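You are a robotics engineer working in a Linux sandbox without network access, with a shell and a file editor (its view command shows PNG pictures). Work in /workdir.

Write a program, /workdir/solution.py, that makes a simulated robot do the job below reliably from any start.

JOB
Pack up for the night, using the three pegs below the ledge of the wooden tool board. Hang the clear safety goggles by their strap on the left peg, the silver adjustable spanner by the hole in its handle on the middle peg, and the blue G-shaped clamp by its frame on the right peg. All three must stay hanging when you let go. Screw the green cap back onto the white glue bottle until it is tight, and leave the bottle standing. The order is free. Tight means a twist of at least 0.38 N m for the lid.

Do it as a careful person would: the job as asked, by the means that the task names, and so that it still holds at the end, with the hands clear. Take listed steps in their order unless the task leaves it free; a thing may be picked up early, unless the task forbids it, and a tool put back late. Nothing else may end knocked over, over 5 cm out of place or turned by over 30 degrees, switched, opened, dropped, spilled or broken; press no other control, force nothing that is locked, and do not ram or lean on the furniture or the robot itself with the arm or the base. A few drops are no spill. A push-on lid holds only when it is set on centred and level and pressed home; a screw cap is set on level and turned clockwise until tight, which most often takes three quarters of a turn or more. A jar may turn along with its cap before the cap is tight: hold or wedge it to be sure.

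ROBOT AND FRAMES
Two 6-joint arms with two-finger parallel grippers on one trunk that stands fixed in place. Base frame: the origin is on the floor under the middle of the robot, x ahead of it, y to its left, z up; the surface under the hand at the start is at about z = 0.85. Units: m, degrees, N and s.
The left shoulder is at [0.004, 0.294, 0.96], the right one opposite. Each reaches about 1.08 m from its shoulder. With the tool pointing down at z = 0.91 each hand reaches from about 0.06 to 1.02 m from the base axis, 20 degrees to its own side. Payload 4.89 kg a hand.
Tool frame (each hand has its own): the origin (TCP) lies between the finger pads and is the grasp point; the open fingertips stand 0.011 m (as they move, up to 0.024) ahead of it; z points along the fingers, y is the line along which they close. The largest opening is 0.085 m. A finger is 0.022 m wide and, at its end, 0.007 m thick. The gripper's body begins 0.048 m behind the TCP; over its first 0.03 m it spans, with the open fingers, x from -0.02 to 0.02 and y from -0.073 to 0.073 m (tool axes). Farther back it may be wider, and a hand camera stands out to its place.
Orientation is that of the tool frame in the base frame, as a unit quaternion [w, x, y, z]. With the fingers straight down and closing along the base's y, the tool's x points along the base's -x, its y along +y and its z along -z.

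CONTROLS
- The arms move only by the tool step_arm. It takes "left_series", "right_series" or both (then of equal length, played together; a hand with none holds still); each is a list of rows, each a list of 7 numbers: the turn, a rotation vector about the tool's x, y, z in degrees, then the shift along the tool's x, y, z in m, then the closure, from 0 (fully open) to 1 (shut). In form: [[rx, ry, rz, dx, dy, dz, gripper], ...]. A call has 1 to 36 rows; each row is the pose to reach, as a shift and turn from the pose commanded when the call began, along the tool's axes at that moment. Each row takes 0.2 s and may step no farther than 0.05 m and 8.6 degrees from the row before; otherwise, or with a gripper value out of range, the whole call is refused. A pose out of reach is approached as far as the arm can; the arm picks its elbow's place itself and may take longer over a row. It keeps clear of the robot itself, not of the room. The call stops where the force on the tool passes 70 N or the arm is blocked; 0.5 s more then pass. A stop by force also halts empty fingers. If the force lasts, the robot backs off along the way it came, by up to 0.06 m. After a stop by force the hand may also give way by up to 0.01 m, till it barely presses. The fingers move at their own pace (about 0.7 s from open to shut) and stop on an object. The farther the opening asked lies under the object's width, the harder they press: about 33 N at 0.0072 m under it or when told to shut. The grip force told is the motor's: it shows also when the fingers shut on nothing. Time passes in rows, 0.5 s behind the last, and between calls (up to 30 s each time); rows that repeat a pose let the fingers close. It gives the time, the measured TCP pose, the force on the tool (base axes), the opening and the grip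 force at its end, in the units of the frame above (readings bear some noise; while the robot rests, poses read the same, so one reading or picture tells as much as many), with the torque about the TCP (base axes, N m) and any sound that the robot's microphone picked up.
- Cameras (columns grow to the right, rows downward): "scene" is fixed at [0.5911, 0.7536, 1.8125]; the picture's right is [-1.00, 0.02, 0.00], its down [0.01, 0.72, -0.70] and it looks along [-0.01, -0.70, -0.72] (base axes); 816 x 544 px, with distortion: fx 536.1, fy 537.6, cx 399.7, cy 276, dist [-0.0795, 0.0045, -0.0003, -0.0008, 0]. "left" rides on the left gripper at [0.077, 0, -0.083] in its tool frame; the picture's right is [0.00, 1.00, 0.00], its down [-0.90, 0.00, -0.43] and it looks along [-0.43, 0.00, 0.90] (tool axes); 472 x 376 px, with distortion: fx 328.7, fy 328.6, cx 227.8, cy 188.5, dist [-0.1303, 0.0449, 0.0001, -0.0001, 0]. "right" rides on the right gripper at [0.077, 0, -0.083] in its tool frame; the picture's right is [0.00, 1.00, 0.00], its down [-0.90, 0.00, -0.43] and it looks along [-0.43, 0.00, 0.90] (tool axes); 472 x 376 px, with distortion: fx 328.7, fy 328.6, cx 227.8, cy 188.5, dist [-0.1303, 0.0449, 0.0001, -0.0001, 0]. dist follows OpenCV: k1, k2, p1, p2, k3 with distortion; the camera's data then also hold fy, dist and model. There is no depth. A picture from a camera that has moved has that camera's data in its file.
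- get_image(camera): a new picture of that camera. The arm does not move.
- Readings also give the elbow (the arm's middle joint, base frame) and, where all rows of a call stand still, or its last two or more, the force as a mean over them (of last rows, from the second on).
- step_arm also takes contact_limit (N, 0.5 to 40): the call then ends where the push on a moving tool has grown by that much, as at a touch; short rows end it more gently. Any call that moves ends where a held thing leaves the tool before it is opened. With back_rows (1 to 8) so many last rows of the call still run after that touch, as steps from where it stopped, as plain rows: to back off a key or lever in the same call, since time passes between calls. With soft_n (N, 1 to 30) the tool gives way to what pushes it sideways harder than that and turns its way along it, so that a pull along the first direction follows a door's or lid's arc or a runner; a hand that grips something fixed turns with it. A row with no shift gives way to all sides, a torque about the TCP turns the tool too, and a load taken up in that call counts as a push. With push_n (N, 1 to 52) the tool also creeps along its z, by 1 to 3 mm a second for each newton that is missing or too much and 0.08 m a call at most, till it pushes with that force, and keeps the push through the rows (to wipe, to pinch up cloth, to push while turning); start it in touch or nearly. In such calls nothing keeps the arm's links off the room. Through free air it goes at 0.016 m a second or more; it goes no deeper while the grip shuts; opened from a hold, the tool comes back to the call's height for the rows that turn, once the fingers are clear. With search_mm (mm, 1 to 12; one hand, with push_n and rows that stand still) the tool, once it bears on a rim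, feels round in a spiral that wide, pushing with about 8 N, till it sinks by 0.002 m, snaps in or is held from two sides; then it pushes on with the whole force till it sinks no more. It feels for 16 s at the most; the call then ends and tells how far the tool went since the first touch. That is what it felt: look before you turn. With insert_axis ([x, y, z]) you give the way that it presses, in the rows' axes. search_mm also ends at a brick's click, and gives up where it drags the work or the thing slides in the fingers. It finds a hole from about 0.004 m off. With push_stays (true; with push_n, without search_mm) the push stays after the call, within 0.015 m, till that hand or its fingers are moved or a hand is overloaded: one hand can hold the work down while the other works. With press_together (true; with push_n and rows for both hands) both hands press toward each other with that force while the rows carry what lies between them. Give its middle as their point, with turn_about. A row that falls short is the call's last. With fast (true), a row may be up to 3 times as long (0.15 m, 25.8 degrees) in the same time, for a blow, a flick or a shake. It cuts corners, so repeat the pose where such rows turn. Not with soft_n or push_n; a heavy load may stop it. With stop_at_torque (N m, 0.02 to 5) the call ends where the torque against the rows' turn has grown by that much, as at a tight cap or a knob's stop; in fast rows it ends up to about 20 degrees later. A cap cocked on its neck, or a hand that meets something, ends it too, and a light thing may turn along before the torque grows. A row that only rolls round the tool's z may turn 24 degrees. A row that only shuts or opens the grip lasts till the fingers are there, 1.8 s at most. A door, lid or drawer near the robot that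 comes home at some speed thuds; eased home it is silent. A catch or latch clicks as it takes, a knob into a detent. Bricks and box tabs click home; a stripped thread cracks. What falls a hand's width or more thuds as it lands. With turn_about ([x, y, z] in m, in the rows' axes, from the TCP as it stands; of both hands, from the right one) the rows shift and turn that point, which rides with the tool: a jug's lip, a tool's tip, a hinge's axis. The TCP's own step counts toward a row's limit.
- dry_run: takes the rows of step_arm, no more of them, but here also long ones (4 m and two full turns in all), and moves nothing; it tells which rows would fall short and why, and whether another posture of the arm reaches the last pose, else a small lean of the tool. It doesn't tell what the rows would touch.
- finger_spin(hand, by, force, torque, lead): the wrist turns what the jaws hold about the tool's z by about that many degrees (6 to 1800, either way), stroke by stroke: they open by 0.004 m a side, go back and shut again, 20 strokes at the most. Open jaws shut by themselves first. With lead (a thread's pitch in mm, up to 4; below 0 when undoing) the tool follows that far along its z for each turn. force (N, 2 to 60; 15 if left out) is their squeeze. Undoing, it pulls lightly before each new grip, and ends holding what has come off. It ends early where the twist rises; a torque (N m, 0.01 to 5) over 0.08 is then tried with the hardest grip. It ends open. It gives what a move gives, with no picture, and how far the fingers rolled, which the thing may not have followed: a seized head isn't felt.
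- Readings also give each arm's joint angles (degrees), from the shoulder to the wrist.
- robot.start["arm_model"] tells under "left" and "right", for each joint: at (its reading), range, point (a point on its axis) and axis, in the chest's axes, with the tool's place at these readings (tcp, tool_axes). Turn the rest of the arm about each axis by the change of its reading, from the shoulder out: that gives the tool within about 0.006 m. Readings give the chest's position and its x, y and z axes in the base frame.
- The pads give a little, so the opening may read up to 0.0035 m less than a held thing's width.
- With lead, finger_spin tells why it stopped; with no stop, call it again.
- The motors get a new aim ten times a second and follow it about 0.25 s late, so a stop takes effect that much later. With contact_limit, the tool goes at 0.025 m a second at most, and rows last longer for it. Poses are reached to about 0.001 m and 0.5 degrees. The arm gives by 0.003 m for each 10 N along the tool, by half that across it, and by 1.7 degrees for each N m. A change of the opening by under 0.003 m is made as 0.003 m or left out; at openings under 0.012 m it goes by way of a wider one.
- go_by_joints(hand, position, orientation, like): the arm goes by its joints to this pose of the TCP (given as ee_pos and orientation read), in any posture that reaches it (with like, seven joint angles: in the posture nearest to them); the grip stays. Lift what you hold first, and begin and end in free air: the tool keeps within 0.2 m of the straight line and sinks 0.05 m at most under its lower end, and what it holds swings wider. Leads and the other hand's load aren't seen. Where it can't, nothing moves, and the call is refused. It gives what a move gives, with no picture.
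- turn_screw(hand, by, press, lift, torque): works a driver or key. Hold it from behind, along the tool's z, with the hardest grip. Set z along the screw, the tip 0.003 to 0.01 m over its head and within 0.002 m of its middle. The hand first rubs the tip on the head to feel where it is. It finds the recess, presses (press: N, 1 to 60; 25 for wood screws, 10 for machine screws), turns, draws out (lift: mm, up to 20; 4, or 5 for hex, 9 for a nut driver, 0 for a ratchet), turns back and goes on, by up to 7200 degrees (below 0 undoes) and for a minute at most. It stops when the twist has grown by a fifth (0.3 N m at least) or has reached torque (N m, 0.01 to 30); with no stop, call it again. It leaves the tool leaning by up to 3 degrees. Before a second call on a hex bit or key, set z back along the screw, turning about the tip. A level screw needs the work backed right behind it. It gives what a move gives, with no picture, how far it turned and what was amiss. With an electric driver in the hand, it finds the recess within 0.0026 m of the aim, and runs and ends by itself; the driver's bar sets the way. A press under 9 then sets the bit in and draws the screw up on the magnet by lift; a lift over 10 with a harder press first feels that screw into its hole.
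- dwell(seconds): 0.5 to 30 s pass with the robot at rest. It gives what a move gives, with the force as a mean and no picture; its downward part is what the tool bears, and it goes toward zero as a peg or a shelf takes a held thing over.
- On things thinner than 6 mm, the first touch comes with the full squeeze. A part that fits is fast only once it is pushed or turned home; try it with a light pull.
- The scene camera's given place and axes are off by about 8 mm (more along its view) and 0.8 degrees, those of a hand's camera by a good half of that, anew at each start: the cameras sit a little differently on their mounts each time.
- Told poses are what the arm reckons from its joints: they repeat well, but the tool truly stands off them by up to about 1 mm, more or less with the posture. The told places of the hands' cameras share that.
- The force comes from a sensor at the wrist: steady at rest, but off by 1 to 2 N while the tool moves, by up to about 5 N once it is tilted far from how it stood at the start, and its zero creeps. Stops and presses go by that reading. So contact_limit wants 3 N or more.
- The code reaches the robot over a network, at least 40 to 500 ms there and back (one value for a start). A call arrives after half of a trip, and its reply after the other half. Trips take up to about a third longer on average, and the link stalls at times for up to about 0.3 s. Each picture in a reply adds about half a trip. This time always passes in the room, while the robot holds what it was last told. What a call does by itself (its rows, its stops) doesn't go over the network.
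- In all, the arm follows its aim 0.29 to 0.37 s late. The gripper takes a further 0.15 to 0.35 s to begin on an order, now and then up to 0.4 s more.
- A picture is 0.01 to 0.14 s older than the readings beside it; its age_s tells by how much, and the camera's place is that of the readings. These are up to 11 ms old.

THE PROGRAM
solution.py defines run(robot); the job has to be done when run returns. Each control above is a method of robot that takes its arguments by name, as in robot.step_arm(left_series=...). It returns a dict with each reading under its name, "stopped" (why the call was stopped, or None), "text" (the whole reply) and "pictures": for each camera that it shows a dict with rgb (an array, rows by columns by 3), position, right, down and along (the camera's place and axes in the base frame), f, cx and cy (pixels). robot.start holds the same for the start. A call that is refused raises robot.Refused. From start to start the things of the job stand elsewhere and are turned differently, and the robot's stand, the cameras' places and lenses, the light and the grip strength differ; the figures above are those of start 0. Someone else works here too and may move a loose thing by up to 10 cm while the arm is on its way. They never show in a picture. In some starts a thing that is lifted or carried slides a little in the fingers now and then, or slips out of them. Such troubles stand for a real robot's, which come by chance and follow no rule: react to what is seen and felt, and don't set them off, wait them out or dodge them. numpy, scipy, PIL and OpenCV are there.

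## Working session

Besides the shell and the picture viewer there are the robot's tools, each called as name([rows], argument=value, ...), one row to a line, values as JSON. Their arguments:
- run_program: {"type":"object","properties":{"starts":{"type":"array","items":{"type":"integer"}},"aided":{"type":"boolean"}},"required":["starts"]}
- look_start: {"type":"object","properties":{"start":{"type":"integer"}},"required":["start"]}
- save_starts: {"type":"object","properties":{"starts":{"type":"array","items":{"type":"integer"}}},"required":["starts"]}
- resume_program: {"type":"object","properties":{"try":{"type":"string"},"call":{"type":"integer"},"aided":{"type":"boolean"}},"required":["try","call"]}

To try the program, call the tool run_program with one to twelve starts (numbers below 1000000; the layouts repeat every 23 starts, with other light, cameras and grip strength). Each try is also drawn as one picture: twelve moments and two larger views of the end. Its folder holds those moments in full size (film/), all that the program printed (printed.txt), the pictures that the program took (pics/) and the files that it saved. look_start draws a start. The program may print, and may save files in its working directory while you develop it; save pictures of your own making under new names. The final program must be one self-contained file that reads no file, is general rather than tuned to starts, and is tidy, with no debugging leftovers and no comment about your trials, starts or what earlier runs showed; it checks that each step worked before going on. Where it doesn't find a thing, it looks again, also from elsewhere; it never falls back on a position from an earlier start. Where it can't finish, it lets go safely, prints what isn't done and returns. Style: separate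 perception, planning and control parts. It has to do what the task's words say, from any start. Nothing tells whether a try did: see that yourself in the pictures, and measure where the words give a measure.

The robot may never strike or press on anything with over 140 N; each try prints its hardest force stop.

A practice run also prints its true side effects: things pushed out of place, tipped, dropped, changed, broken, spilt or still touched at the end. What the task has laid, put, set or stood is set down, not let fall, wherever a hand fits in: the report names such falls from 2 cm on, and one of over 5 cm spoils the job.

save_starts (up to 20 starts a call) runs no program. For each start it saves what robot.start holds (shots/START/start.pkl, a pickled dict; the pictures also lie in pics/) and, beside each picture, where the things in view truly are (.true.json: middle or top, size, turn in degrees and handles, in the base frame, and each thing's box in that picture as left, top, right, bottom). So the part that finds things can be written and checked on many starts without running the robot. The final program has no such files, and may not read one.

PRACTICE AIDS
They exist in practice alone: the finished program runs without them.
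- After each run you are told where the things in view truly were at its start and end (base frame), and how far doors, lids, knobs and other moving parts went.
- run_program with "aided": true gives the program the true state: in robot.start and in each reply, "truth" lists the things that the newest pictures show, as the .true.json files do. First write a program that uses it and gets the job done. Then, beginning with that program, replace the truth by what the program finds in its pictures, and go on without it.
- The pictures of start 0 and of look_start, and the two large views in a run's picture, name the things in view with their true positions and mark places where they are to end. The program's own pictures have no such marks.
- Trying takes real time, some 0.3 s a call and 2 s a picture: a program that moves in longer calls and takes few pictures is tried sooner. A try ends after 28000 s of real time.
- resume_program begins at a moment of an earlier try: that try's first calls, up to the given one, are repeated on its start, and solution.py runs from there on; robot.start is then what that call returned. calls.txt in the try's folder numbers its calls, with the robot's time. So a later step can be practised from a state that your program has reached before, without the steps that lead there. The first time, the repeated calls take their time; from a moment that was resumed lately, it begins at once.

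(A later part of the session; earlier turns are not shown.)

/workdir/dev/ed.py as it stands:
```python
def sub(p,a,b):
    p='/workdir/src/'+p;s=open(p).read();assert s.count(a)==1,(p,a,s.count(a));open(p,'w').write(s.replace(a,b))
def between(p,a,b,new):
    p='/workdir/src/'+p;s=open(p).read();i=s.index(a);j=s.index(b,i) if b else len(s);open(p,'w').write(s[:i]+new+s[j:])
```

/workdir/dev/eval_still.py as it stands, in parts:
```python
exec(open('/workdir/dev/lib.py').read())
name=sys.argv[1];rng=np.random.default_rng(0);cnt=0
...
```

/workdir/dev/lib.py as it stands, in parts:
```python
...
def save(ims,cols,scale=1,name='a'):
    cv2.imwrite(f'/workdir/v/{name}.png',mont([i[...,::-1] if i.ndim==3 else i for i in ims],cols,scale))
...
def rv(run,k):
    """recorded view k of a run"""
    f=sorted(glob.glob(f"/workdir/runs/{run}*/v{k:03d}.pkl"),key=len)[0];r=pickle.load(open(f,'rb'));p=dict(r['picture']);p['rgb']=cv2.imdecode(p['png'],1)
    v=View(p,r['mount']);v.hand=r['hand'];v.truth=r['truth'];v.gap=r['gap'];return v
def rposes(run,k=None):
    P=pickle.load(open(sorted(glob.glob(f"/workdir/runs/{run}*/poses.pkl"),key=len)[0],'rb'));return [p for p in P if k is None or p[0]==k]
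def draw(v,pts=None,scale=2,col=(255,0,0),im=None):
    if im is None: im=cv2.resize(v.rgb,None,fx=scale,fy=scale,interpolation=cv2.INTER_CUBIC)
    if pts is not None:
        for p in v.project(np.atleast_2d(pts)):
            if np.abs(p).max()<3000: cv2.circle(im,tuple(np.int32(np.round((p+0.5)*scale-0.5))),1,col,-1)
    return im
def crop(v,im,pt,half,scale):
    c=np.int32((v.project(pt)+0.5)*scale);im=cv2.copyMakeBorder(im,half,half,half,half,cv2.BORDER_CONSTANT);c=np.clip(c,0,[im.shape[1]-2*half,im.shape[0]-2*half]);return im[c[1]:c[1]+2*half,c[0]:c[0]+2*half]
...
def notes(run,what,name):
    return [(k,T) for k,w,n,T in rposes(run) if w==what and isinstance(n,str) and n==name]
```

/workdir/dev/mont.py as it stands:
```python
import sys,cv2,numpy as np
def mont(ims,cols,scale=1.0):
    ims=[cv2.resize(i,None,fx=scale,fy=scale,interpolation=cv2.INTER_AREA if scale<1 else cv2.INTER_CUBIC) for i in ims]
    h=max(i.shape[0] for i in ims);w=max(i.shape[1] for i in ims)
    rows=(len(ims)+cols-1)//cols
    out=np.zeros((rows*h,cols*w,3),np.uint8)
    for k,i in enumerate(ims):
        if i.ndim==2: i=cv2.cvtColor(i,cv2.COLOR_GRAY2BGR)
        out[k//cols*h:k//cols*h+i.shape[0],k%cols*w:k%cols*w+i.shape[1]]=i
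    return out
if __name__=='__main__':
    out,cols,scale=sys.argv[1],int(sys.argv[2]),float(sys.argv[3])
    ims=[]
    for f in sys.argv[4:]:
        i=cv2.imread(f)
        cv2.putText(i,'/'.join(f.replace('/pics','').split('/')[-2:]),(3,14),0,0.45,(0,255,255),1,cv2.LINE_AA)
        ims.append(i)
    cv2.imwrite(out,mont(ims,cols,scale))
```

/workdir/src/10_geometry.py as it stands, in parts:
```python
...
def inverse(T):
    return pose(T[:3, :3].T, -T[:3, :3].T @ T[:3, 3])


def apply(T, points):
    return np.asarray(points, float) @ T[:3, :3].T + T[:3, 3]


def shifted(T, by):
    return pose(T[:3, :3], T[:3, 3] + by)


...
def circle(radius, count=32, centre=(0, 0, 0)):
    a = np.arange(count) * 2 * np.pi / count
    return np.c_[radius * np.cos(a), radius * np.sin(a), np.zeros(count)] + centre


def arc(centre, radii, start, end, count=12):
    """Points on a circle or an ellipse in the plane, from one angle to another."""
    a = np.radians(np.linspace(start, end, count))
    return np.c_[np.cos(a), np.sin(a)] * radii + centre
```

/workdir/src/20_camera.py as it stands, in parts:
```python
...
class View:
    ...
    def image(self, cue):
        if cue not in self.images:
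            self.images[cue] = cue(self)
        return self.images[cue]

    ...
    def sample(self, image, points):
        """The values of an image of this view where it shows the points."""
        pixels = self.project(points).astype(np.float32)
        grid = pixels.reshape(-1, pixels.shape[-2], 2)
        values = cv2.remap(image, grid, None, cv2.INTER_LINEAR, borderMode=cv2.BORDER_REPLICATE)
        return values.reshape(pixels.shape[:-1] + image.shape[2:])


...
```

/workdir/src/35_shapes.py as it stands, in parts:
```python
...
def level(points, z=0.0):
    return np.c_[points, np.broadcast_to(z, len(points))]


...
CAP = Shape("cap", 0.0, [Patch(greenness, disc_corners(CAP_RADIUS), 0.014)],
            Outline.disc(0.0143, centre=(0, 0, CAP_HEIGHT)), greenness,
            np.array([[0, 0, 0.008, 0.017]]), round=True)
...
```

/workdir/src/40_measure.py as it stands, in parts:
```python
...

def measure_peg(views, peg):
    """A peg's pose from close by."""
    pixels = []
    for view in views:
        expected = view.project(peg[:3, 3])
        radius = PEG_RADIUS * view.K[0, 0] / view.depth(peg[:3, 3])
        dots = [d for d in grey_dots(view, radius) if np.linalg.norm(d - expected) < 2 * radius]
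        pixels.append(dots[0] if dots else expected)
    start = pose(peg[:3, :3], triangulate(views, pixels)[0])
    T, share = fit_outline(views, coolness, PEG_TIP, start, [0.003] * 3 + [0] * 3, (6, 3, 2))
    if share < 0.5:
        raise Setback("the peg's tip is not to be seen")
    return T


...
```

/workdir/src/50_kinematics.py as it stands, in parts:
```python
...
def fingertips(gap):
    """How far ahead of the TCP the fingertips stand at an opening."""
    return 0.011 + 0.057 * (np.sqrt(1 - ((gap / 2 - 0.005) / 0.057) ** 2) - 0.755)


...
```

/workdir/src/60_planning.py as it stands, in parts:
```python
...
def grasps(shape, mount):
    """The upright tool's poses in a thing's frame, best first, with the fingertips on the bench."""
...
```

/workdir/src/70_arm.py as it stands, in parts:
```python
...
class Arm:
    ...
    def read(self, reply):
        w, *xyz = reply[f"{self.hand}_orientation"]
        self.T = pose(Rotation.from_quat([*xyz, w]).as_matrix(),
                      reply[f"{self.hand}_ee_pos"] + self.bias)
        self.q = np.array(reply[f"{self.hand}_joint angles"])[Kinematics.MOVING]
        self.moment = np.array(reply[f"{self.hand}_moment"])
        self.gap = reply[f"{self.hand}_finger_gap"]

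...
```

```bash
cd /workdir && cat > dev/t.py <<'E'
exec(open('/workdir/dev/lib.py').read())
ims=[]
for r,ks in (('021_start239',(32,35,38,41,44,44)),('021_start230',(33,36,39,42,45,48))):
    for k in ks:
        v=rv(r,k);kk,T=[(a,T) for a,T in notes(r,'inhand','spanner') if a<k][-1]
        T=v.tool@inverse(rv(r,kk).tool)@T
        im=draw(v,None,6);c=crop(v,im,T[:3,3],120,6).copy();cv2.putText(c,str(k),(5,20),0,0.7,(255,255,0),2);ims.append(c)
save(ims,6,1)
E
python3 dev/t.py
```

```text
(no output)
```

View /workdir/v/a.png

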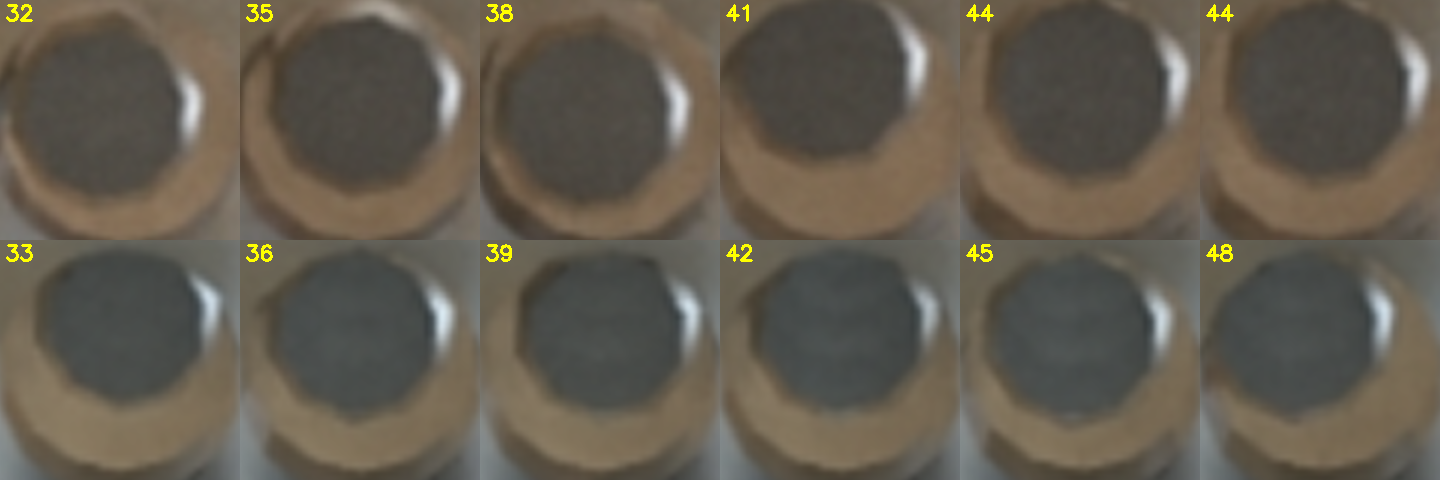

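```bash
cd /workdir && cat > solution.py <<'E'
import numpy as np
np.set_printoptions(precision=2,suppress=True)
def run(robot):
    h='left'
    F=lambda r:np.array(r[h+'_ft_force']);P=lambda r:np.array(r[h+'_ee_pos'])*1000
    r=robot.dwell(seconds=0.5);print([k for k in r if k.startswith(h) or 'left' not in k and 'right' not in k]);f0=F(r);p0=P(r);print(f0)
    for lim in (3,3,3,3,3,3,4,4,4,4):
        r=robot.step_arm(left_series=[[0,0,0,0,0,0.001*(i+1),1] for i in range(18)],contact_limit=lim)
        d=robot.dwell(seconds=0.5)
        went=P(d)[0]-p0[0]
        print(lim,bool(r['stopped']),round(went,1),F(r)-f0,F(d)-f0)
        r=robot.step_arm(left_series=[[0,0,0,0,0,-went/1000*(i+1)/4,1] for i in range(4)])
        print('   back',P(r)-p0,F(r)-f0)
E
```

```text
(no output)
```

resume_program(try="021_start230", call=101)

```text
start 230: the program ran to its end; ended at 249 s after 31 calls; force stops 0; side effects: adjustable spanner is still touched; picture: runs/022_start230/film.png
truly, at the start (base frame, m): g clamp middle [0.372, -0.392, 0.863], turned -3.0 degrees; right peg top [1.01, -0.2, 1.229], turned -90.0 degrees; adjustable spanner middle [0.34, -0.013, 0.858], turned -9.0 degrees; middle peg top [1.01, 0.05, 1.229], turned -90.0 degrees; safety goggles middle [0.344, 0.216, 0.887], turned -92.0 degrees; left peg top [1.01, 0.3, 1.229], turned -90.0 degrees; glue bottle middle [0.439, -0.282, 0.934], turned -25.0 degrees
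truly, at the end (base frame, m): g clamp middle [0.372, -0.392, 0.863], turned -3.0 degrees; right peg top [1.01, -0.2, 1.229], turned -90.0 degrees; adjustable spanner middle [0.957, 0.042, 1.136], turned -46.0 degrees; middle peg top [1.01, 0.05, 1.229], turned -90.0 degrees; safety goggles middle [1.005, 0.299, 1.15], turned -90.0 degrees; left peg top [1.01, 0.3, 1.229], turned -90.0 degrees; glue bottle middle [0.439, -0.282, 0.934], turned -25.0 degrees; spring clamp middle [1.02, -0.037, 1.372], turned -90.0 degrees; lid middle [0.95, -0.18, 1.033], turned -90.0 degrees; wax tin lid middle [0.92, -0.04, 0.881], turned -90.0 degrees; rubber stamp middle [0.97, 0.15, 0.889], turned -102.0 degrees; wax tin middle [0.92, -0.04, 0.867], turned -90.0 degrees; ink pad middle [0.98, 0.065, 0.856], turned -6.0 degrees; oil bottle middle [0.95, -0.18, 0.944], turned -90.0 degrees; spirit level middle [0.998, 0.3, 1.386], turned -89.0 degrees; index card middle [0.85, 0.15, 0.851], turned -87.0 degrees
truly, parts that move: right dowel slides from 0 (shut) to 14 (open) mm: 0 at the start, 0 to 0 on the way, 0 at the end; left dowel slides from 0 (shut) to 14 (open) mm: 0 at the start, 0 to 0 on the way, 0 at the end; drill feed lever turns from 0 (shut) to 100 (open) degrees: -0 at the start, -0 to -0 on the way, -0 at the end; drill guard turns from 0 (shut) to 100 (open) degrees: 0 at the start, 0 to 0 on the way, 0 at the end; left bench drawer slides from 0 (shut) to 360 (open) mm: 0 at the start, 0 to 0 on the way, 0 at the end; middle bench drawer slides from 0 (shut) to 360 (open) mm: 0 at the start, 0 to 0 on the way, 0 at the end
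['stopped', 'text', 'time_s', 'left_ee_pos', 'left_orientation', 'left_ft_force', 'left_mean force', 'left_moment', 'left_finger_gap', 'left_grip_force', 'left_joint angles', 'left_elbow', 'chest position', 'chest axes', 'pictures']
[ 2.3  0.  -1.1]
3 True 1.9 [0.3 1.1 2.4] [0.1 1.3 3. ]
   back [-0.5  0.  -0.3] [-0.3  0.  -0.2]
3 True 1.9 [-0.3  0.1  1.3] [0.2 0.5 1.6]
   back [-0.6  0.3 -0.5] [-0.5  0.3  0.4]
3 True 2.0 [-1.  -0.3  1.6] [-0.6 -0.1  2.4]
   back [-0.4  0.4 -0.6] [-1.   0.3  0.1]
3 True 8.0 [0.5 0.  3.4] [0.6 0.1 3.7]
   back [-0.1  0.  -0.3] [-0.3  0.4  0.4]
3 True 6.9 [0.4 0.9 3. ] [0.3 1.6 3.4]
   back [-0.3  0.1 -0.9] [-0.1 -0.1  0.7]
3 True 2.4 [-0.8  0.6  1.3] [-0.5  0.5  2.2]
   back [ 0.2  0.4 -0.5] [-0.5  0.2  0.2]
4 True 10.5 [ 0.8 -0.5  5. ] [ 0.6 -0.3  5. ]
   back [ 0.1 -0.3 -0.5] [-0.3  0.1  0.3]
4 True 11.3 [0.5 0.5 3.4] [0.3 0.8 3.2]
   back [-0.6 -0.3 -0.5] [-0.4 -0.3  0.5]
4 True 3.4 [-1.  -0.3  0.7] [-0.7  0.1  0.4]
   back [ 0.1 -0.4  0. ] [-0.6  0.2  0.1]
4 True 14.2 [-0.3 -0.3  4.1] [-0.1 -0.2  4.2]
   back [ 0.1 -0.5 -0.5] [-0.5  0.3  0.1]
```

```bash
cd /workdir && cat > solution.py <<'E'
import numpy as np
np.set_printoptions(precision=2,suppress=True)
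def run(robot):
    h='left'
    F=lambda r:np.array(r[h+'_ft_force']);P=lambda r:np.array(r[h+'_ee_pos'])*1000;M=lambda r:np.array(r[h+'_moment'])
    r=robot.step_arm(left_series=[[0,0,0,0,0.003,0,1]])
    for lim in (3,3,3,4,4,5,5):
        r=robot.dwell(seconds=0.5);f0=F(r);p0=P(r);m0=M(r)
        for k in range(5):
            r=robot.step_arm(left_series=[[0,0,0,0,0,0.001*(i+1),1] for i in range(12)],contact_limit=lim)
            went=P(r)[0]-p0[0]
            print(lim,bool(r['stopped']),round(went,1),F(r)-f0,M(r)-m0)
            if (F(r)-f0)[0]<-1.5 or went>8: break
        if lim==3 and k==0: print(r['stopped'])
        r=robot.step_arm(left_series=[[0,0,0,0,0,-went/1000*(i+1)/4,1] for i in range(4)])
        print('   back',P(r)-p0,F(r)-f0)
E
```

```text
(no output)
```

resume_program(try="021_start230", call=101)

```text
start 230: the program ran to its end; ended at 242 s after 25 calls; force stops 0; side effects: adjustable spanner is still touched; picture: runs/023_start230/film.png
truly, at the start (base frame, m): g clamp middle [0.372, -0.392, 0.863], turned -3.0 degrees; right peg top [1.01, -0.2, 1.229], turned -90.0 degrees; adjustable spanner middle [0.34, -0.013, 0.858], turned -9.0 degrees; middle peg top [1.01, 0.05, 1.229], turned -90.0 degrees; safety goggles middle [0.344, 0.216, 0.887], turned -92.0 degrees; left peg top [1.01, 0.3, 1.229], turned -90.0 degrees; glue bottle middle [0.439, -0.282, 0.934], turned -25.0 degrees
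truly, at the end (base frame, m): g clamp middle [0.372, -0.392, 0.863], turned -3.0 degrees; right peg top [1.01, -0.2, 1.229], turned -90.0 degrees; adjustable spanner middle [0.963, 0.04, 1.135], turned -40.0 degrees; middle peg top [1.01, 0.05, 1.229], turned -90.0 degrees; safety goggles middle [1.005, 0.299, 1.15], turned -90.0 degrees; left peg top [1.01, 0.3, 1.229], turned -90.0 degrees; glue bottle middle [0.439, -0.282, 0.934], turned -25.0 degrees; spring clamp middle [1.02, -0.037, 1.372], turned -90.0 degrees; lid middle [0.95, -0.18, 1.033], turned -90.0 degrees; wax tin lid middle [0.92, -0.04, 0.881], turned -90.0 degrees; rubber stamp middle [0.97, 0.15, 0.889], turned -102.0 degrees; ink pad middle [0.98, 0.065, 0.856], turned -6.0 degrees; wax tin middle [0.92, -0.04, 0.867], turned -90.0 degrees; oil bottle middle [0.95, -0.18, 0.944], turned -90.0 degrees; spirit level middle [0.998, 0.3, 1.386], turned -89.0 degrees; index card middle [0.85, 0.15, 0.851], turned -87.0 degrees
3 True 2.0 [-0.1 -0.1  0.7] [0.01 0.1  0.05]
3 True 3.1 [-0.2 -0.2  0.5] [0.01 0.09 0.04]
3 True 4.4 [-0.2 -0.5  0.4] [0.02 0.05 0.08]
3 True 8.8 [-0.2 -0.3  0.5] [-0.01  0.08  0.05]
   back [-0.3  0.   0. ] [ 0.5 -0.4  0.8]
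3 True 9.3 [-1.5 -1.  -0.3] [ 0.01 -0.12  0.15]
stopped in row 12 (left hand): the force on the tool changed by as much as was asked; the commanded pose now lies on the row's line, as far along as the tool got
   back [0.5 0.2 0.3] [ 0.3  0.2 -0.4]
3 True 8.9 [-1.9 -0.1  0.1] [-0.04 -0.11  0.04]
stopped in row 11 (left hand): the force on the tool changed by as much as was asked; the commanded pose now lies on the row's line, as far along as the tool got
   back [-0.1 -0.3 -0.1] [-0.8  0.   0. ]
4 False 11.1 [-2.9  0.1  1. ] [ 0.   -0.1   0.03]
   back [ 1.  -0.2 -0.1] [ 0.6  0.3 -0.1]
4 True 10.7 [-0.7 -0.2  0.9] [-0.01  0.1   0.05]
   back [0.8 0.1 0.2] [-1.2 -0.2  0.3]
5 False 10.6 [-2.   0.2  0.6] [-0.03  0.01  0.04]
   back [ 0.5  0.1 -0.2] [ 0.1 -0.4  0.4]
5 False 10.3 [-3.6 -0.2  0.6] [ 0.01 -0.07 -0.04]
   back [ 1.9  0.3 -0.7] [-0.1  0.5 -0.2]
```

```bash
cd /workdir && cat > solution.py <<'E'
import numpy as np,cv2
np.set_printoptions(precision=2,suppress=True)
def run(robot):
    h='left'
    F=lambda r:np.array(r[h+'_ft_force']);P=lambda r:np.array(r[h+'_ee_pos'])*1000;M=lambda r:np.array(r[h+'_moment'])
    rows=[]
    for off in (0.0,0.0012,0.001):
        r=robot.step_arm(left_series=[[0,0,0,0,off,0,1]])
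        r=robot.dwell(seconds=0.5);f0=F(r);p0=P(r);m0=M(r);ims=[robot.get_image(camera=h)['pictures'][h]['rgb'][:300,130:330]]
        for k in range(4):
            r=robot.step_arm(left_series=[[0,0,0,0,0,0.001*(i+1),1] for i in range(9)])
            print(P(r)-p0,F(r)-f0,M(r)-m0,r['left_finger_gap'])
            ims.append(robot.get_image(camera=h)['pictures'][h]['rgb'][:300,130:330])
        r=robot.step_arm(left_series=[[0,0,0,0,0,-0.036*(i+1)/12,1] for i in range(12)])
        ims.append(robot.get_image(camera=h)['pictures'][h]['rgb'][:300,130:330])
        print('   back',P(r)-p0,F(r)-f0);rows.append(np.hstack(ims))
    cv2.imwrite('t.png',np.vstack(rows)[...,::-1])
E
```

```text
(no output)
```

resume_program(try="021_start230", call=101)

```text
start 230: the program ran to its end; ended at 246 s after 39 calls; force stops 0; side effects: adjustable spanner is still touched; picture: runs/024_start230/film.png
truly, at the start (base frame, m): g clamp middle [0.372, -0.392, 0.863], turned -3.0 degrees; right peg top [1.01, -0.2, 1.229], turned -90.0 degrees; adjustable spanner middle [0.34, -0.013, 0.858], turned -9.0 degrees; middle peg top [1.01, 0.05, 1.229], turned -90.0 degrees; safety goggles middle [0.344, 0.216, 0.887], turned -92.0 degrees; left peg top [1.01, 0.3, 1.229], turned -90.0 degrees; glue bottle middle [0.439, -0.282, 0.934], turned -25.0 degrees
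truly, at the end (base frame, m): g clamp middle [0.372, -0.392, 0.863], turned -3.0 degrees; right peg top [1.01, -0.2, 1.229], turned -90.0 degrees; adjustable spanner middle [0.971, 0.041, 1.138], turned -10.0 degrees; middle peg top [1.01, 0.05, 1.229], turned -90.0 degrees; safety goggles middle [1.005, 0.299, 1.15], turned -90.0 degrees; left peg top [1.01, 0.3, 1.229], turned -90.0 degrees; glue bottle middle [0.439, -0.282, 0.934], turned -25.0 degrees; spring clamp middle [1.02, -0.037, 1.372], turned -90.0 degrees; lid middle [0.95, -0.18, 1.033], turned -90.0 degrees; wax tin lid middle [0.92, -0.04, 0.881], turned -90.0 degrees; rubber stamp middle [0.97, 0.15, 0.889], turned -102.0 degrees; wax tin middle [0.92, -0.04, 0.867], turned -90.0 degrees; ink pad middle [0.98, 0.065, 0.856], turned -6.0 degrees; oil bottle middle [0.95, -0.18, 0.944], turned -90.0 degrees; spirit level middle [0.998, 0.3, 1.386], turned -89.0 degrees; index card middle [0.85, 0.15, 0.851], turned -87.0 degrees
[ 8.6  0.3 -1.1] [-1.1  0.2  4.2] [-0.01 -0.07  0.  ] 0.0215
[17.1 -0.2 -1.9] [-1.5  0.8  6.2] [-0.03 -0.23  0.05] 0.0215
[26.   0.  -3.3] [-1.5  1.2  7.5] [-0.02 -0.2  -0.02] 0.0215
[34.3  0.3 -4. ] [-3.   1.6  7.5] [-0.06 -0.18  0.01] 0.0215
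   back [-0.3  0.2 -0.9] [-0.2 -0.2  0.5]
[ 8.7 -0.3 -1.1] [-2.4  0.3  0.2] [-0.05 -0.19  0.08] 0.0215
[16.7 -0.8 -2.9] [-3.2  1.1  1.4] [-0.09 -0.18  0.11] 0.0215
[25.7 -0.5 -4.5] [-3.5  0.3  0.6] [-0.02 -0.18  0.  ] 0.0215
[32.5 -1.  -6. ] [-9.8  1.9 -1.4] [-0.09 -0.07  0.  ] 0.0215
   back [ 0.1 -0.3 -0.2] [0.5 0.3 0.2]
[ 8.7  0.1 -1.8] [-0.3 -0.1  0.6] [-0.01  0.11  0.02] 0.0215
[18.   0.5 -3.7] [-0.6 -0.1  0.6] [0.03 0.08 0.03] 0.0215
[26.2 -0.6 -4.4] [-0.9  0.  -0.6] [-0.03 -0.11  0.  ] 0.0215
[32.6 -0.4 -5.2] [-10.6   1.1  -2.2] [-0.06 -0.1   0.09] 0.0215
   back [ 0.4  0.2 -0.2] [ 0.1 -0.1 -0.1]
```

View /workdir/runs/024_start230/t.png

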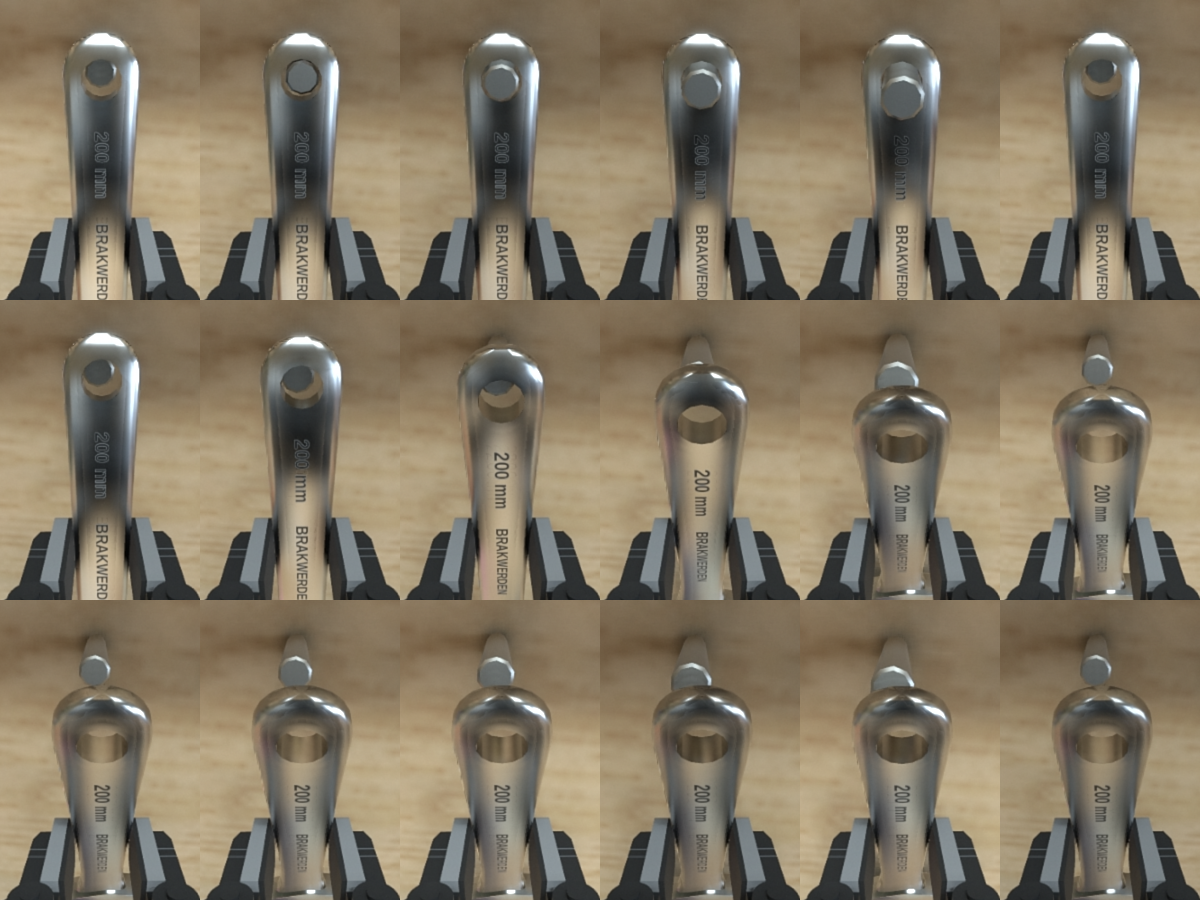

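```bash
cd /workdir && sed -n '62,65p' runs/021_start269/calls.txt | cut -c1-300; cat > solution.py <<'E'
import numpy as np,cv2
np.set_printoptions(precision=2,suppress=True)
def run(robot):
    h='left'
    F=lambda r:np.array(r[h+'_ft_force']);P=lambda r:np.array(r[h+'_ee_pos'])*1000;M=lambda r:np.array(r[h+'_moment'])
    pic=lambda:robot.get_image(camera=h)['pictures'][h]['rgb'][:376,90:370]
    ims=[pic()]
    for k in range(7):
        r=robot.step_arm(left_series=[[0,0,0,0,0,-0.0075*(i+1),1] for i in range(4)])
        print(P(r),F(r),M(r),r['left_finger_gap'],r['stopped'],[(o['centre'],o['tilt']) for o in r.get('truth',[]) if 'spanner' in o['name']])
        ims.append(pic())
        if r['stopped']: print(r['text'][:700]);break
    ims+=[ims[0]*0]*(8-len(ims))
    cv2.imwrite('t.png',np.vstack([np.hstack(ims[:4]),np.hstack(ims[4:])])[...,::-1])
E
```

```text
62 138.9 s step_arm
63 143.4 s step_arm
64 144.3 s step_arm
65 146.1 s step_arm
```

resume_program(try="021_start265", call=97, aided=true)

```text
start 265: the program ran to its end; ended at 235 s after 5 calls; force stops 0; side effects: none; picture: runs/025_start265/film.png
truly, at the start (base frame, m): g clamp middle [0.354, -0.36, 0.863], turned 133.0 degrees; right peg top [1.01, -0.2, 1.229], turned -90.0 degrees; adjustable spanner middle [0.437, 0.009, 0.858], turned -115.0 degrees; middle peg top [1.01, 0.05, 1.229], turned -90.0 degrees; safety goggles middle [0.339, 0.291, 0.887], turned -97.0 degrees; left peg top [1.01, 0.3, 1.229], turned -90.0 degrees; glue bottle middle [0.478, -0.209, 0.934], turned -169.0 degrees; lid middle [0.33, -0.15, 0.858], turned -90.0 degrees
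truly, at the end (base frame, m): g clamp middle [0.354, -0.36, 0.863], turned 133.0 degrees; right peg top [1.01, -0.2, 1.229], turned -90.0 degrees; adjustable spanner middle [0.438, 0.017, 0.858], turned -113.0 degrees; middle peg top [1.01, 0.05, 1.229], turned -90.0 degrees; safety goggles middle [1.006, 0.299, 1.15], turned -90.0 degrees; left peg top [1.01, 0.3, 1.229], turned -90.0 degrees; glue bottle middle [0.478, -0.209, 0.934], turned -169.0 degrees; ash board middle [0.6, 0.13, 0.86], turned -96.0 degrees; lid middle [0.33, -0.15, 0.858], turned -90.0 degrees; walnut board middle [0.6, -0.14, 0.861], turned -82.0 degrees; felt polishing block middle [0.75, -0.02, 0.871], turned -57.0 degrees; sanding block middle [0.73, 0.15, 0.865], turned -73.0 degrees; oak rail middle [0.57, -0.4, 0.865], turned -97.0 degrees; oil dish middle [0.77, -0.17, 0.873], turned -90.0 degrees; glue brush middle [0.67, -0.38, 0.857], turned -90.0 degrees; index card middle [0.85, 0.15, 0.851], turned -87.0 degrees
truly, parts that move: right dowel slides from 0 (shut) to 14 (open) mm: 0 at the start, 0 to 0 on the way, 0 at the end; left dowel slides from 0 (shut) to 14 (open) mm: 0 at the start, 0 to 0 on the way, 0 at the end; drill feed lever turns from 0 (shut) to 100 (open) degrees: -0 at the start, -0 to -0 on the way, -0 at the end; drill guard turns from 0 (shut) to 100 (open) degrees: 0 at the start, 0 to 0 on the way, 0 at the end; left bench drawer slides from 0 (shut) to 360 (open) mm: 0 at the start, 0 to 0 on the way, 0 at the end; middle bench drawer slides from 0 (shut) to 360 (open) mm: 0 at the start, 0 to 0 on the way, 0 at the end
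[448.   29.5 903.8] [ 0.2 -0.2 -3.1] [ 0.11 -0.01 -0.01] 0.0216 None [([0.438, 0.009, 0.887], 1)]
[448.7  29.2 934.3] [ 0.  -0.2 -0.5] [ 0.02  0.01 -0.01] 0.0 stopped in row 4 (left hand): the held thing left the tool; the commanded pose is now the measured one [([0.438, 0.017, 0.858], 0)]
time_s: 233.8
left_ee_pos: [0.4487, 0.0292, 0.9343]
left_orientation: [0.0, 0.839, 0.545, -0.003]
left_ft_force: [0.0, -0.2, -0.5]
left_moment: [0.02, 0.01, -0.01]
left_finger_gap: 0.0
left_grip_force: 28.1
left_joint angles: [30.9, 13.1, 0.0, 107.1, 120.0, 89.7, -83.1]
left_elbow: [0.139, 0.364, 1.374]
right_ee_pos: [0.4872, -0.3957, 1.2377]
right_orientation: [0.0, 0.127, 0.992, -0.002]
right_ft_force: [0.1, -0.4, 0.0]
right_moment: [0.08, 0.01, 0.0]
right_finger_gap: 0.0852
right_grip_force: 0.0
right_joint angles: [-14.9, -9.8, 0.0, 84.9, 75.1, 90.2, -0.3]
right_elbow: [-0.008, -0.3951, 1.3791]
left joints allow a turn about the tool's z of: [90.0, -250.0]
chest position: [0.0001, -0.000
```

View /workdir/runs/025_start265/t.png

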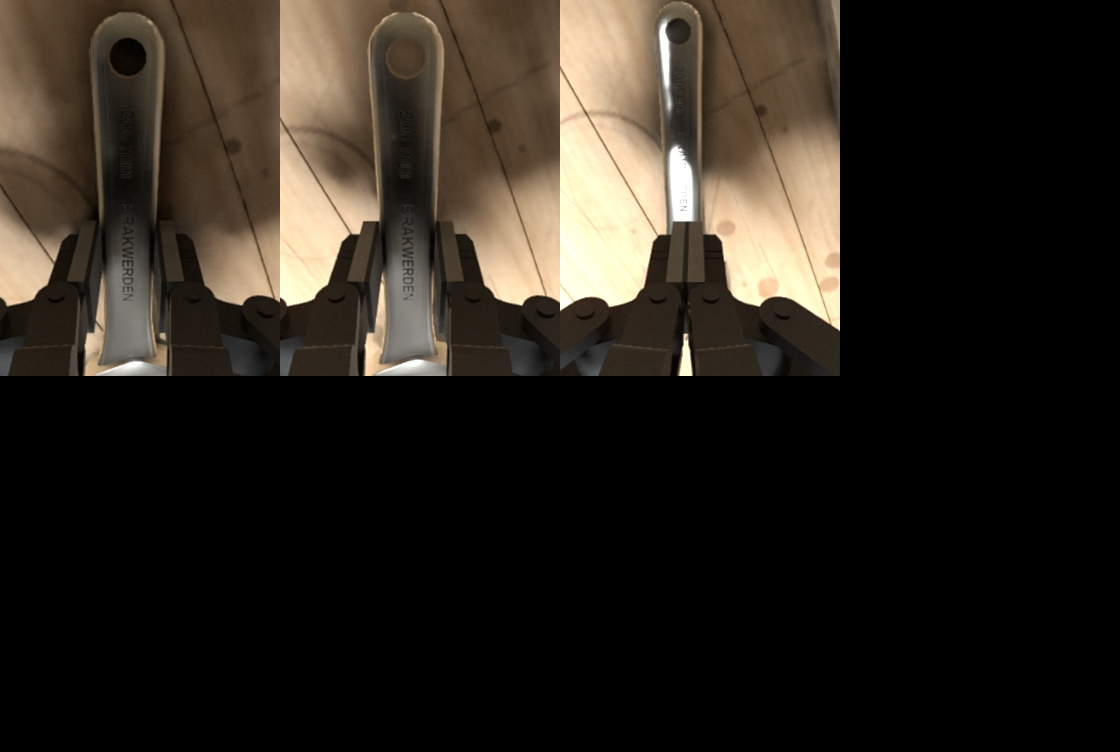

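```bash
cd /workdir && cat > dev/t.py <<'E'
exec(open('/workdir/dev/lib.py').read())
ims=[]
for r in ('021_start267','021_start238','021_start269','021_start277','021_start130','021_start233','021_start247','021_start225'):
    k=[p[0] for p in rposes(r) if p[1]=='neck'][1]
    v=rv(r,k);im=draw(v,None,3)
    g=shifted(grasps(CAP,v.mount)[0],(fingertips(0.0295)-fingertips(0.05)+0.0013)*Z)
    T=v.tool@inverse(g)
    draw(v,apply(T,CAP.outline.points),3,im=im);draw(v,apply(T,circle(0.015,36,(0,0,0))),3,im=im,col=(255,255,0))
    c=im[500:1128,430:940].copy();cv2.putText(c,r[-3:],(5,30),0,1,(255,0,0),2);ims.append(c)
save(ims,4,0.7)
E
python3 dev/t.py
```

```text
(no output)
```

View /workdir/v/a.png

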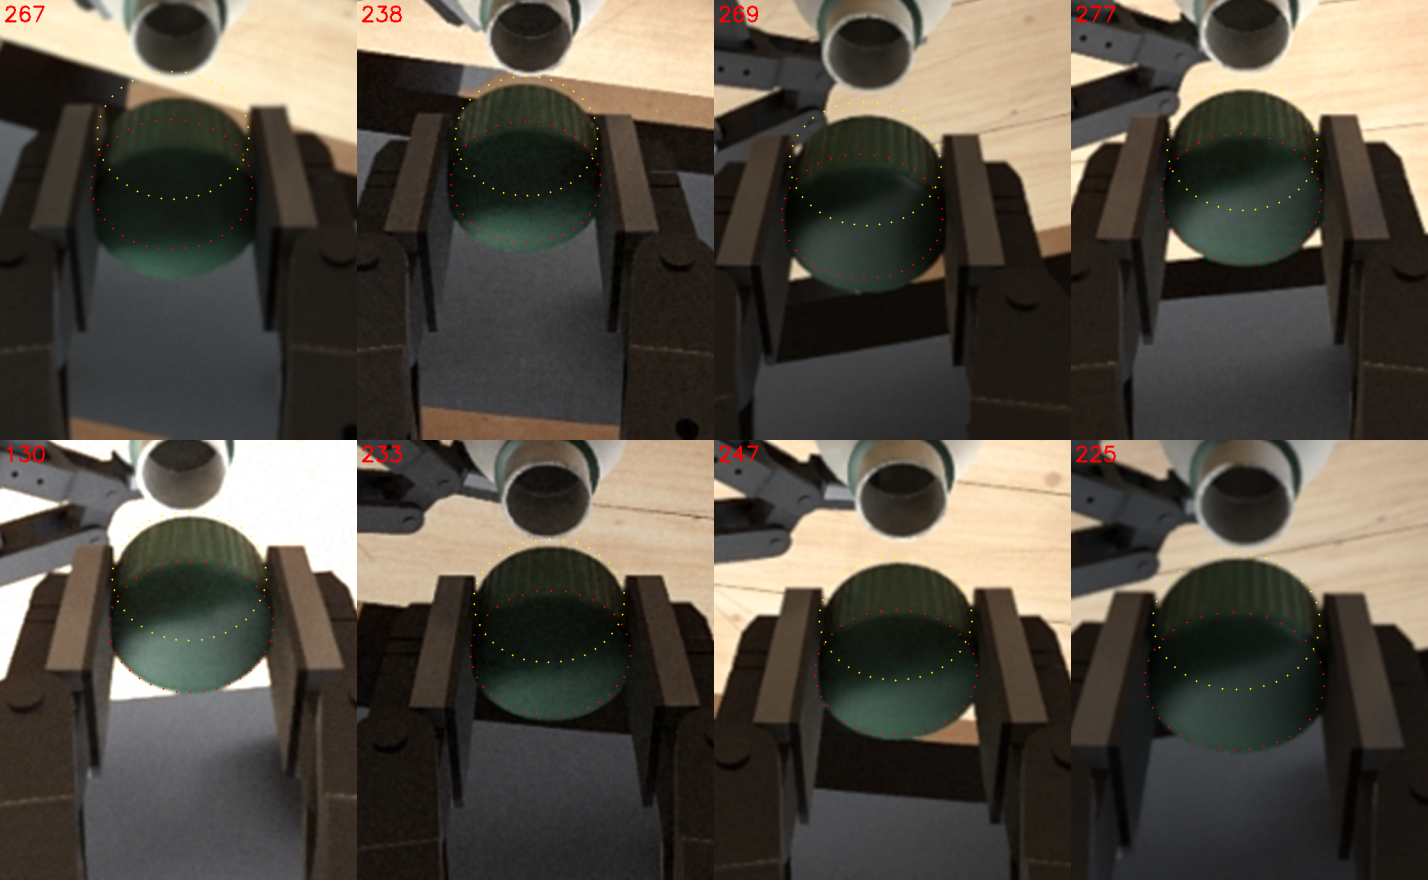

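```bash
cd /workdir && cat > dev/e.py <<'E'
exec(open('/workdir/dev/ed.py').read())
sub('40_measure.py','''def measure_peg(views, peg):''','''def ring_shift(before, after, grasp):
    """How far the held spanner's ring has moved towards the fingers between two views."""
    ring = level(np.concatenate([arc((0, 0), r, -100, 100) for r in np.arange(0.009, 0.015, 0.0005)]))

    def seen(view, shift):
        return view.sample(view.image(lightness), apply(view.tool @ inverse(grasp), ring - shift * X))

    return max(np.arange(0, 0.015, 0.0003),
               key=lambda shift: np.corrcoef(seen(before, 0), seen(after, shift))[0, 1])


def measure_peg(views, peg):''')
E
python3 dev/e.py; cat > dev/t.py <<'E'
exec(open('/workdir/dev/lib.py').read())
import copy,re
for d in sorted(glob.glob('/workdir/runs/0[12][156]_*')):
    r=os.path.basename(d)
    if not os.path.exists(d+'/log.txt'): continue
    ks=[int(l.split()[2][1:]) for l in open(d+'/log.txt') if ' went ' in l]
    if not ks: continue
    k=ks[-1];kk,T=[(a,T) for a,T in notes(r,'inhand','spanner') if a<k][-1]
    g=inverse(T)@rv(r,kk).tool;b=rv(r,k)
    print(r[9:],[round(ring_shift(b,rv(r,j),g)*1000,1) for j in (k-1,k-2,k-3)],end='; ')
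r='021_start230';kk,T=[(a,T) for a,T in notes(r,'inhand','spanner') if a<33][-1];g=inverse(T)@rv(r,kk).tool
im=cv2.imread('/workdir/runs/024_start230/t.png')[...,::-1]
def mk(i,j):
    v=rv(r,33);v.rgb=v.rgb.copy();v.rgb[:300,130:330]=im[300*i:300*i+300,200*j:200*j+200];return v
for i in (0,1): print([round(ring_shift(mk(i,0),mk(i,j),g)*1000,1) for j in range(1,6)])
E
python3 dev/t.py; sed -n 1,30p src/10_geometry.py
```

```text
1 [np.float64(0.0), np.float64(0.0), np.float64(0.0)]; 11 [np.float64(0.0), np.float64(0.0), np.float64(0.0)]; 14 [np.float64(0.0), np.float64(0.0), np.float64(0.0)]; 16 [np.float64(0.0), np.float64(0.0), np.float64(0.0)]; 21 [np.float64(0.0), np.float64(0.0), np.float64(0.0)]; 3 [np.float64(0.0), np.float64(0.0), np.float64(0.0)]; 4 [np.float64(0.0), np.float64(0.0), np.float64(0.0)]; 7 [np.float64(0.0), np.float64(0.0), np.float64(0.0)]; 8 [np.float64(0.0), np.float64(0.0), np.float64(0.0)]; 9 [np.float64(0.0), np.float64(0.0), np.float64(0.0)]; 102 [np.float64(0.0), np.float64(0.0), np.float64(0.0)]; 106 [np.float64(0.0), np.float64(0.0), np.float64(0.0)]; 110 [np.float64(0.0), np.float64(0.0), np.float64(0.0)]; 112 [np.float64(0.0), np.float64(0.0), np.float64(0.0)]; 113 [np.float64(0.0), np.float64(0.0), np.float64(0.0)]; 117 [np.float64(0.0), np.float64(0.0), np.float64(0.0)]; 118 [np.float64(0.0), np.float64(0.0), np.float64(0.0)]; 119 [np.float64(0.0), np.float64(0.0), np.float64(0.0)]; 120 [np.float64(0.0), np.float64(0.0), np.float64(0.0)]; 122 [np.float64(0.0), np.float64(0.0), np.float64(0.0)]; 128 [np.float64(0.0), np.float64(0.0), np.float64(0.0)]; 130 [np.float64(0.0), np.float64(0.0), np.float64(0.0)]; 225 [np.float64(0.0), np.float64(0.0), np.float64(0.0)]; 227 [np.float64(0.0), np.float64(0.0), np.float64(0.3)]; 230 [np.float64(0.0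), np.float64(0.0), np.float64(0.0)]; 233 [np.float64(0.0), np.float64(0.0), np.float64(0.0)]; 238 [np.float64(0.0), np.float64(0.0), np.float64(0.0)]; 239 [np.float64(0.0), np.float64(0.0), np.float64(0.0)]; 247 [np.float64(0.0), np.float64(0.0), np.float64(0.0)]; 265 [np.float64(0.0), np.float64(0.0), np.float64(0.0)]; 267 [np.float64(0.0), np.float64(0.0), np.float64(0.0)]; 269 [np.float64(0.0), np.float64(0.0), np.float64(0.0)]; 277 [np.float64(0.0), np.float64(0.0), np.float64(0.0)]; [np.float64(0.0), np.float64(0.0), np.float64(0.0), np.float64(0.0), np.float64(0.0)]
[np.float64(0.3), np.float64(2.7), np.float64(4.5), np.float64(7.2), np.float64(7.2)]
import itertools
from dataclasses import dataclass, field, replace

import cv2
import numpy as np
from scipy import ndimage, optimize
from scipy.spatial.distance import cdist
from scipy.spatial.transform import Rotation

X, Y, Z = np.eye(3)
HANDS = ("left", "right")


class Setback(Exception):
    """A step did not work out; the caller may try it again."""


# ======================================================================================
# Geometry (poses are 4 x 4 matrices; metres and degrees)
# ======================================================================================

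def unit(v):
    v = np.asarray(v, float)
    return v / np.linalg.norm(v)


def rot(axis, degrees):
    return cv2.Rodrigues(unit(axis) * np.radians(degrees))[0]
```

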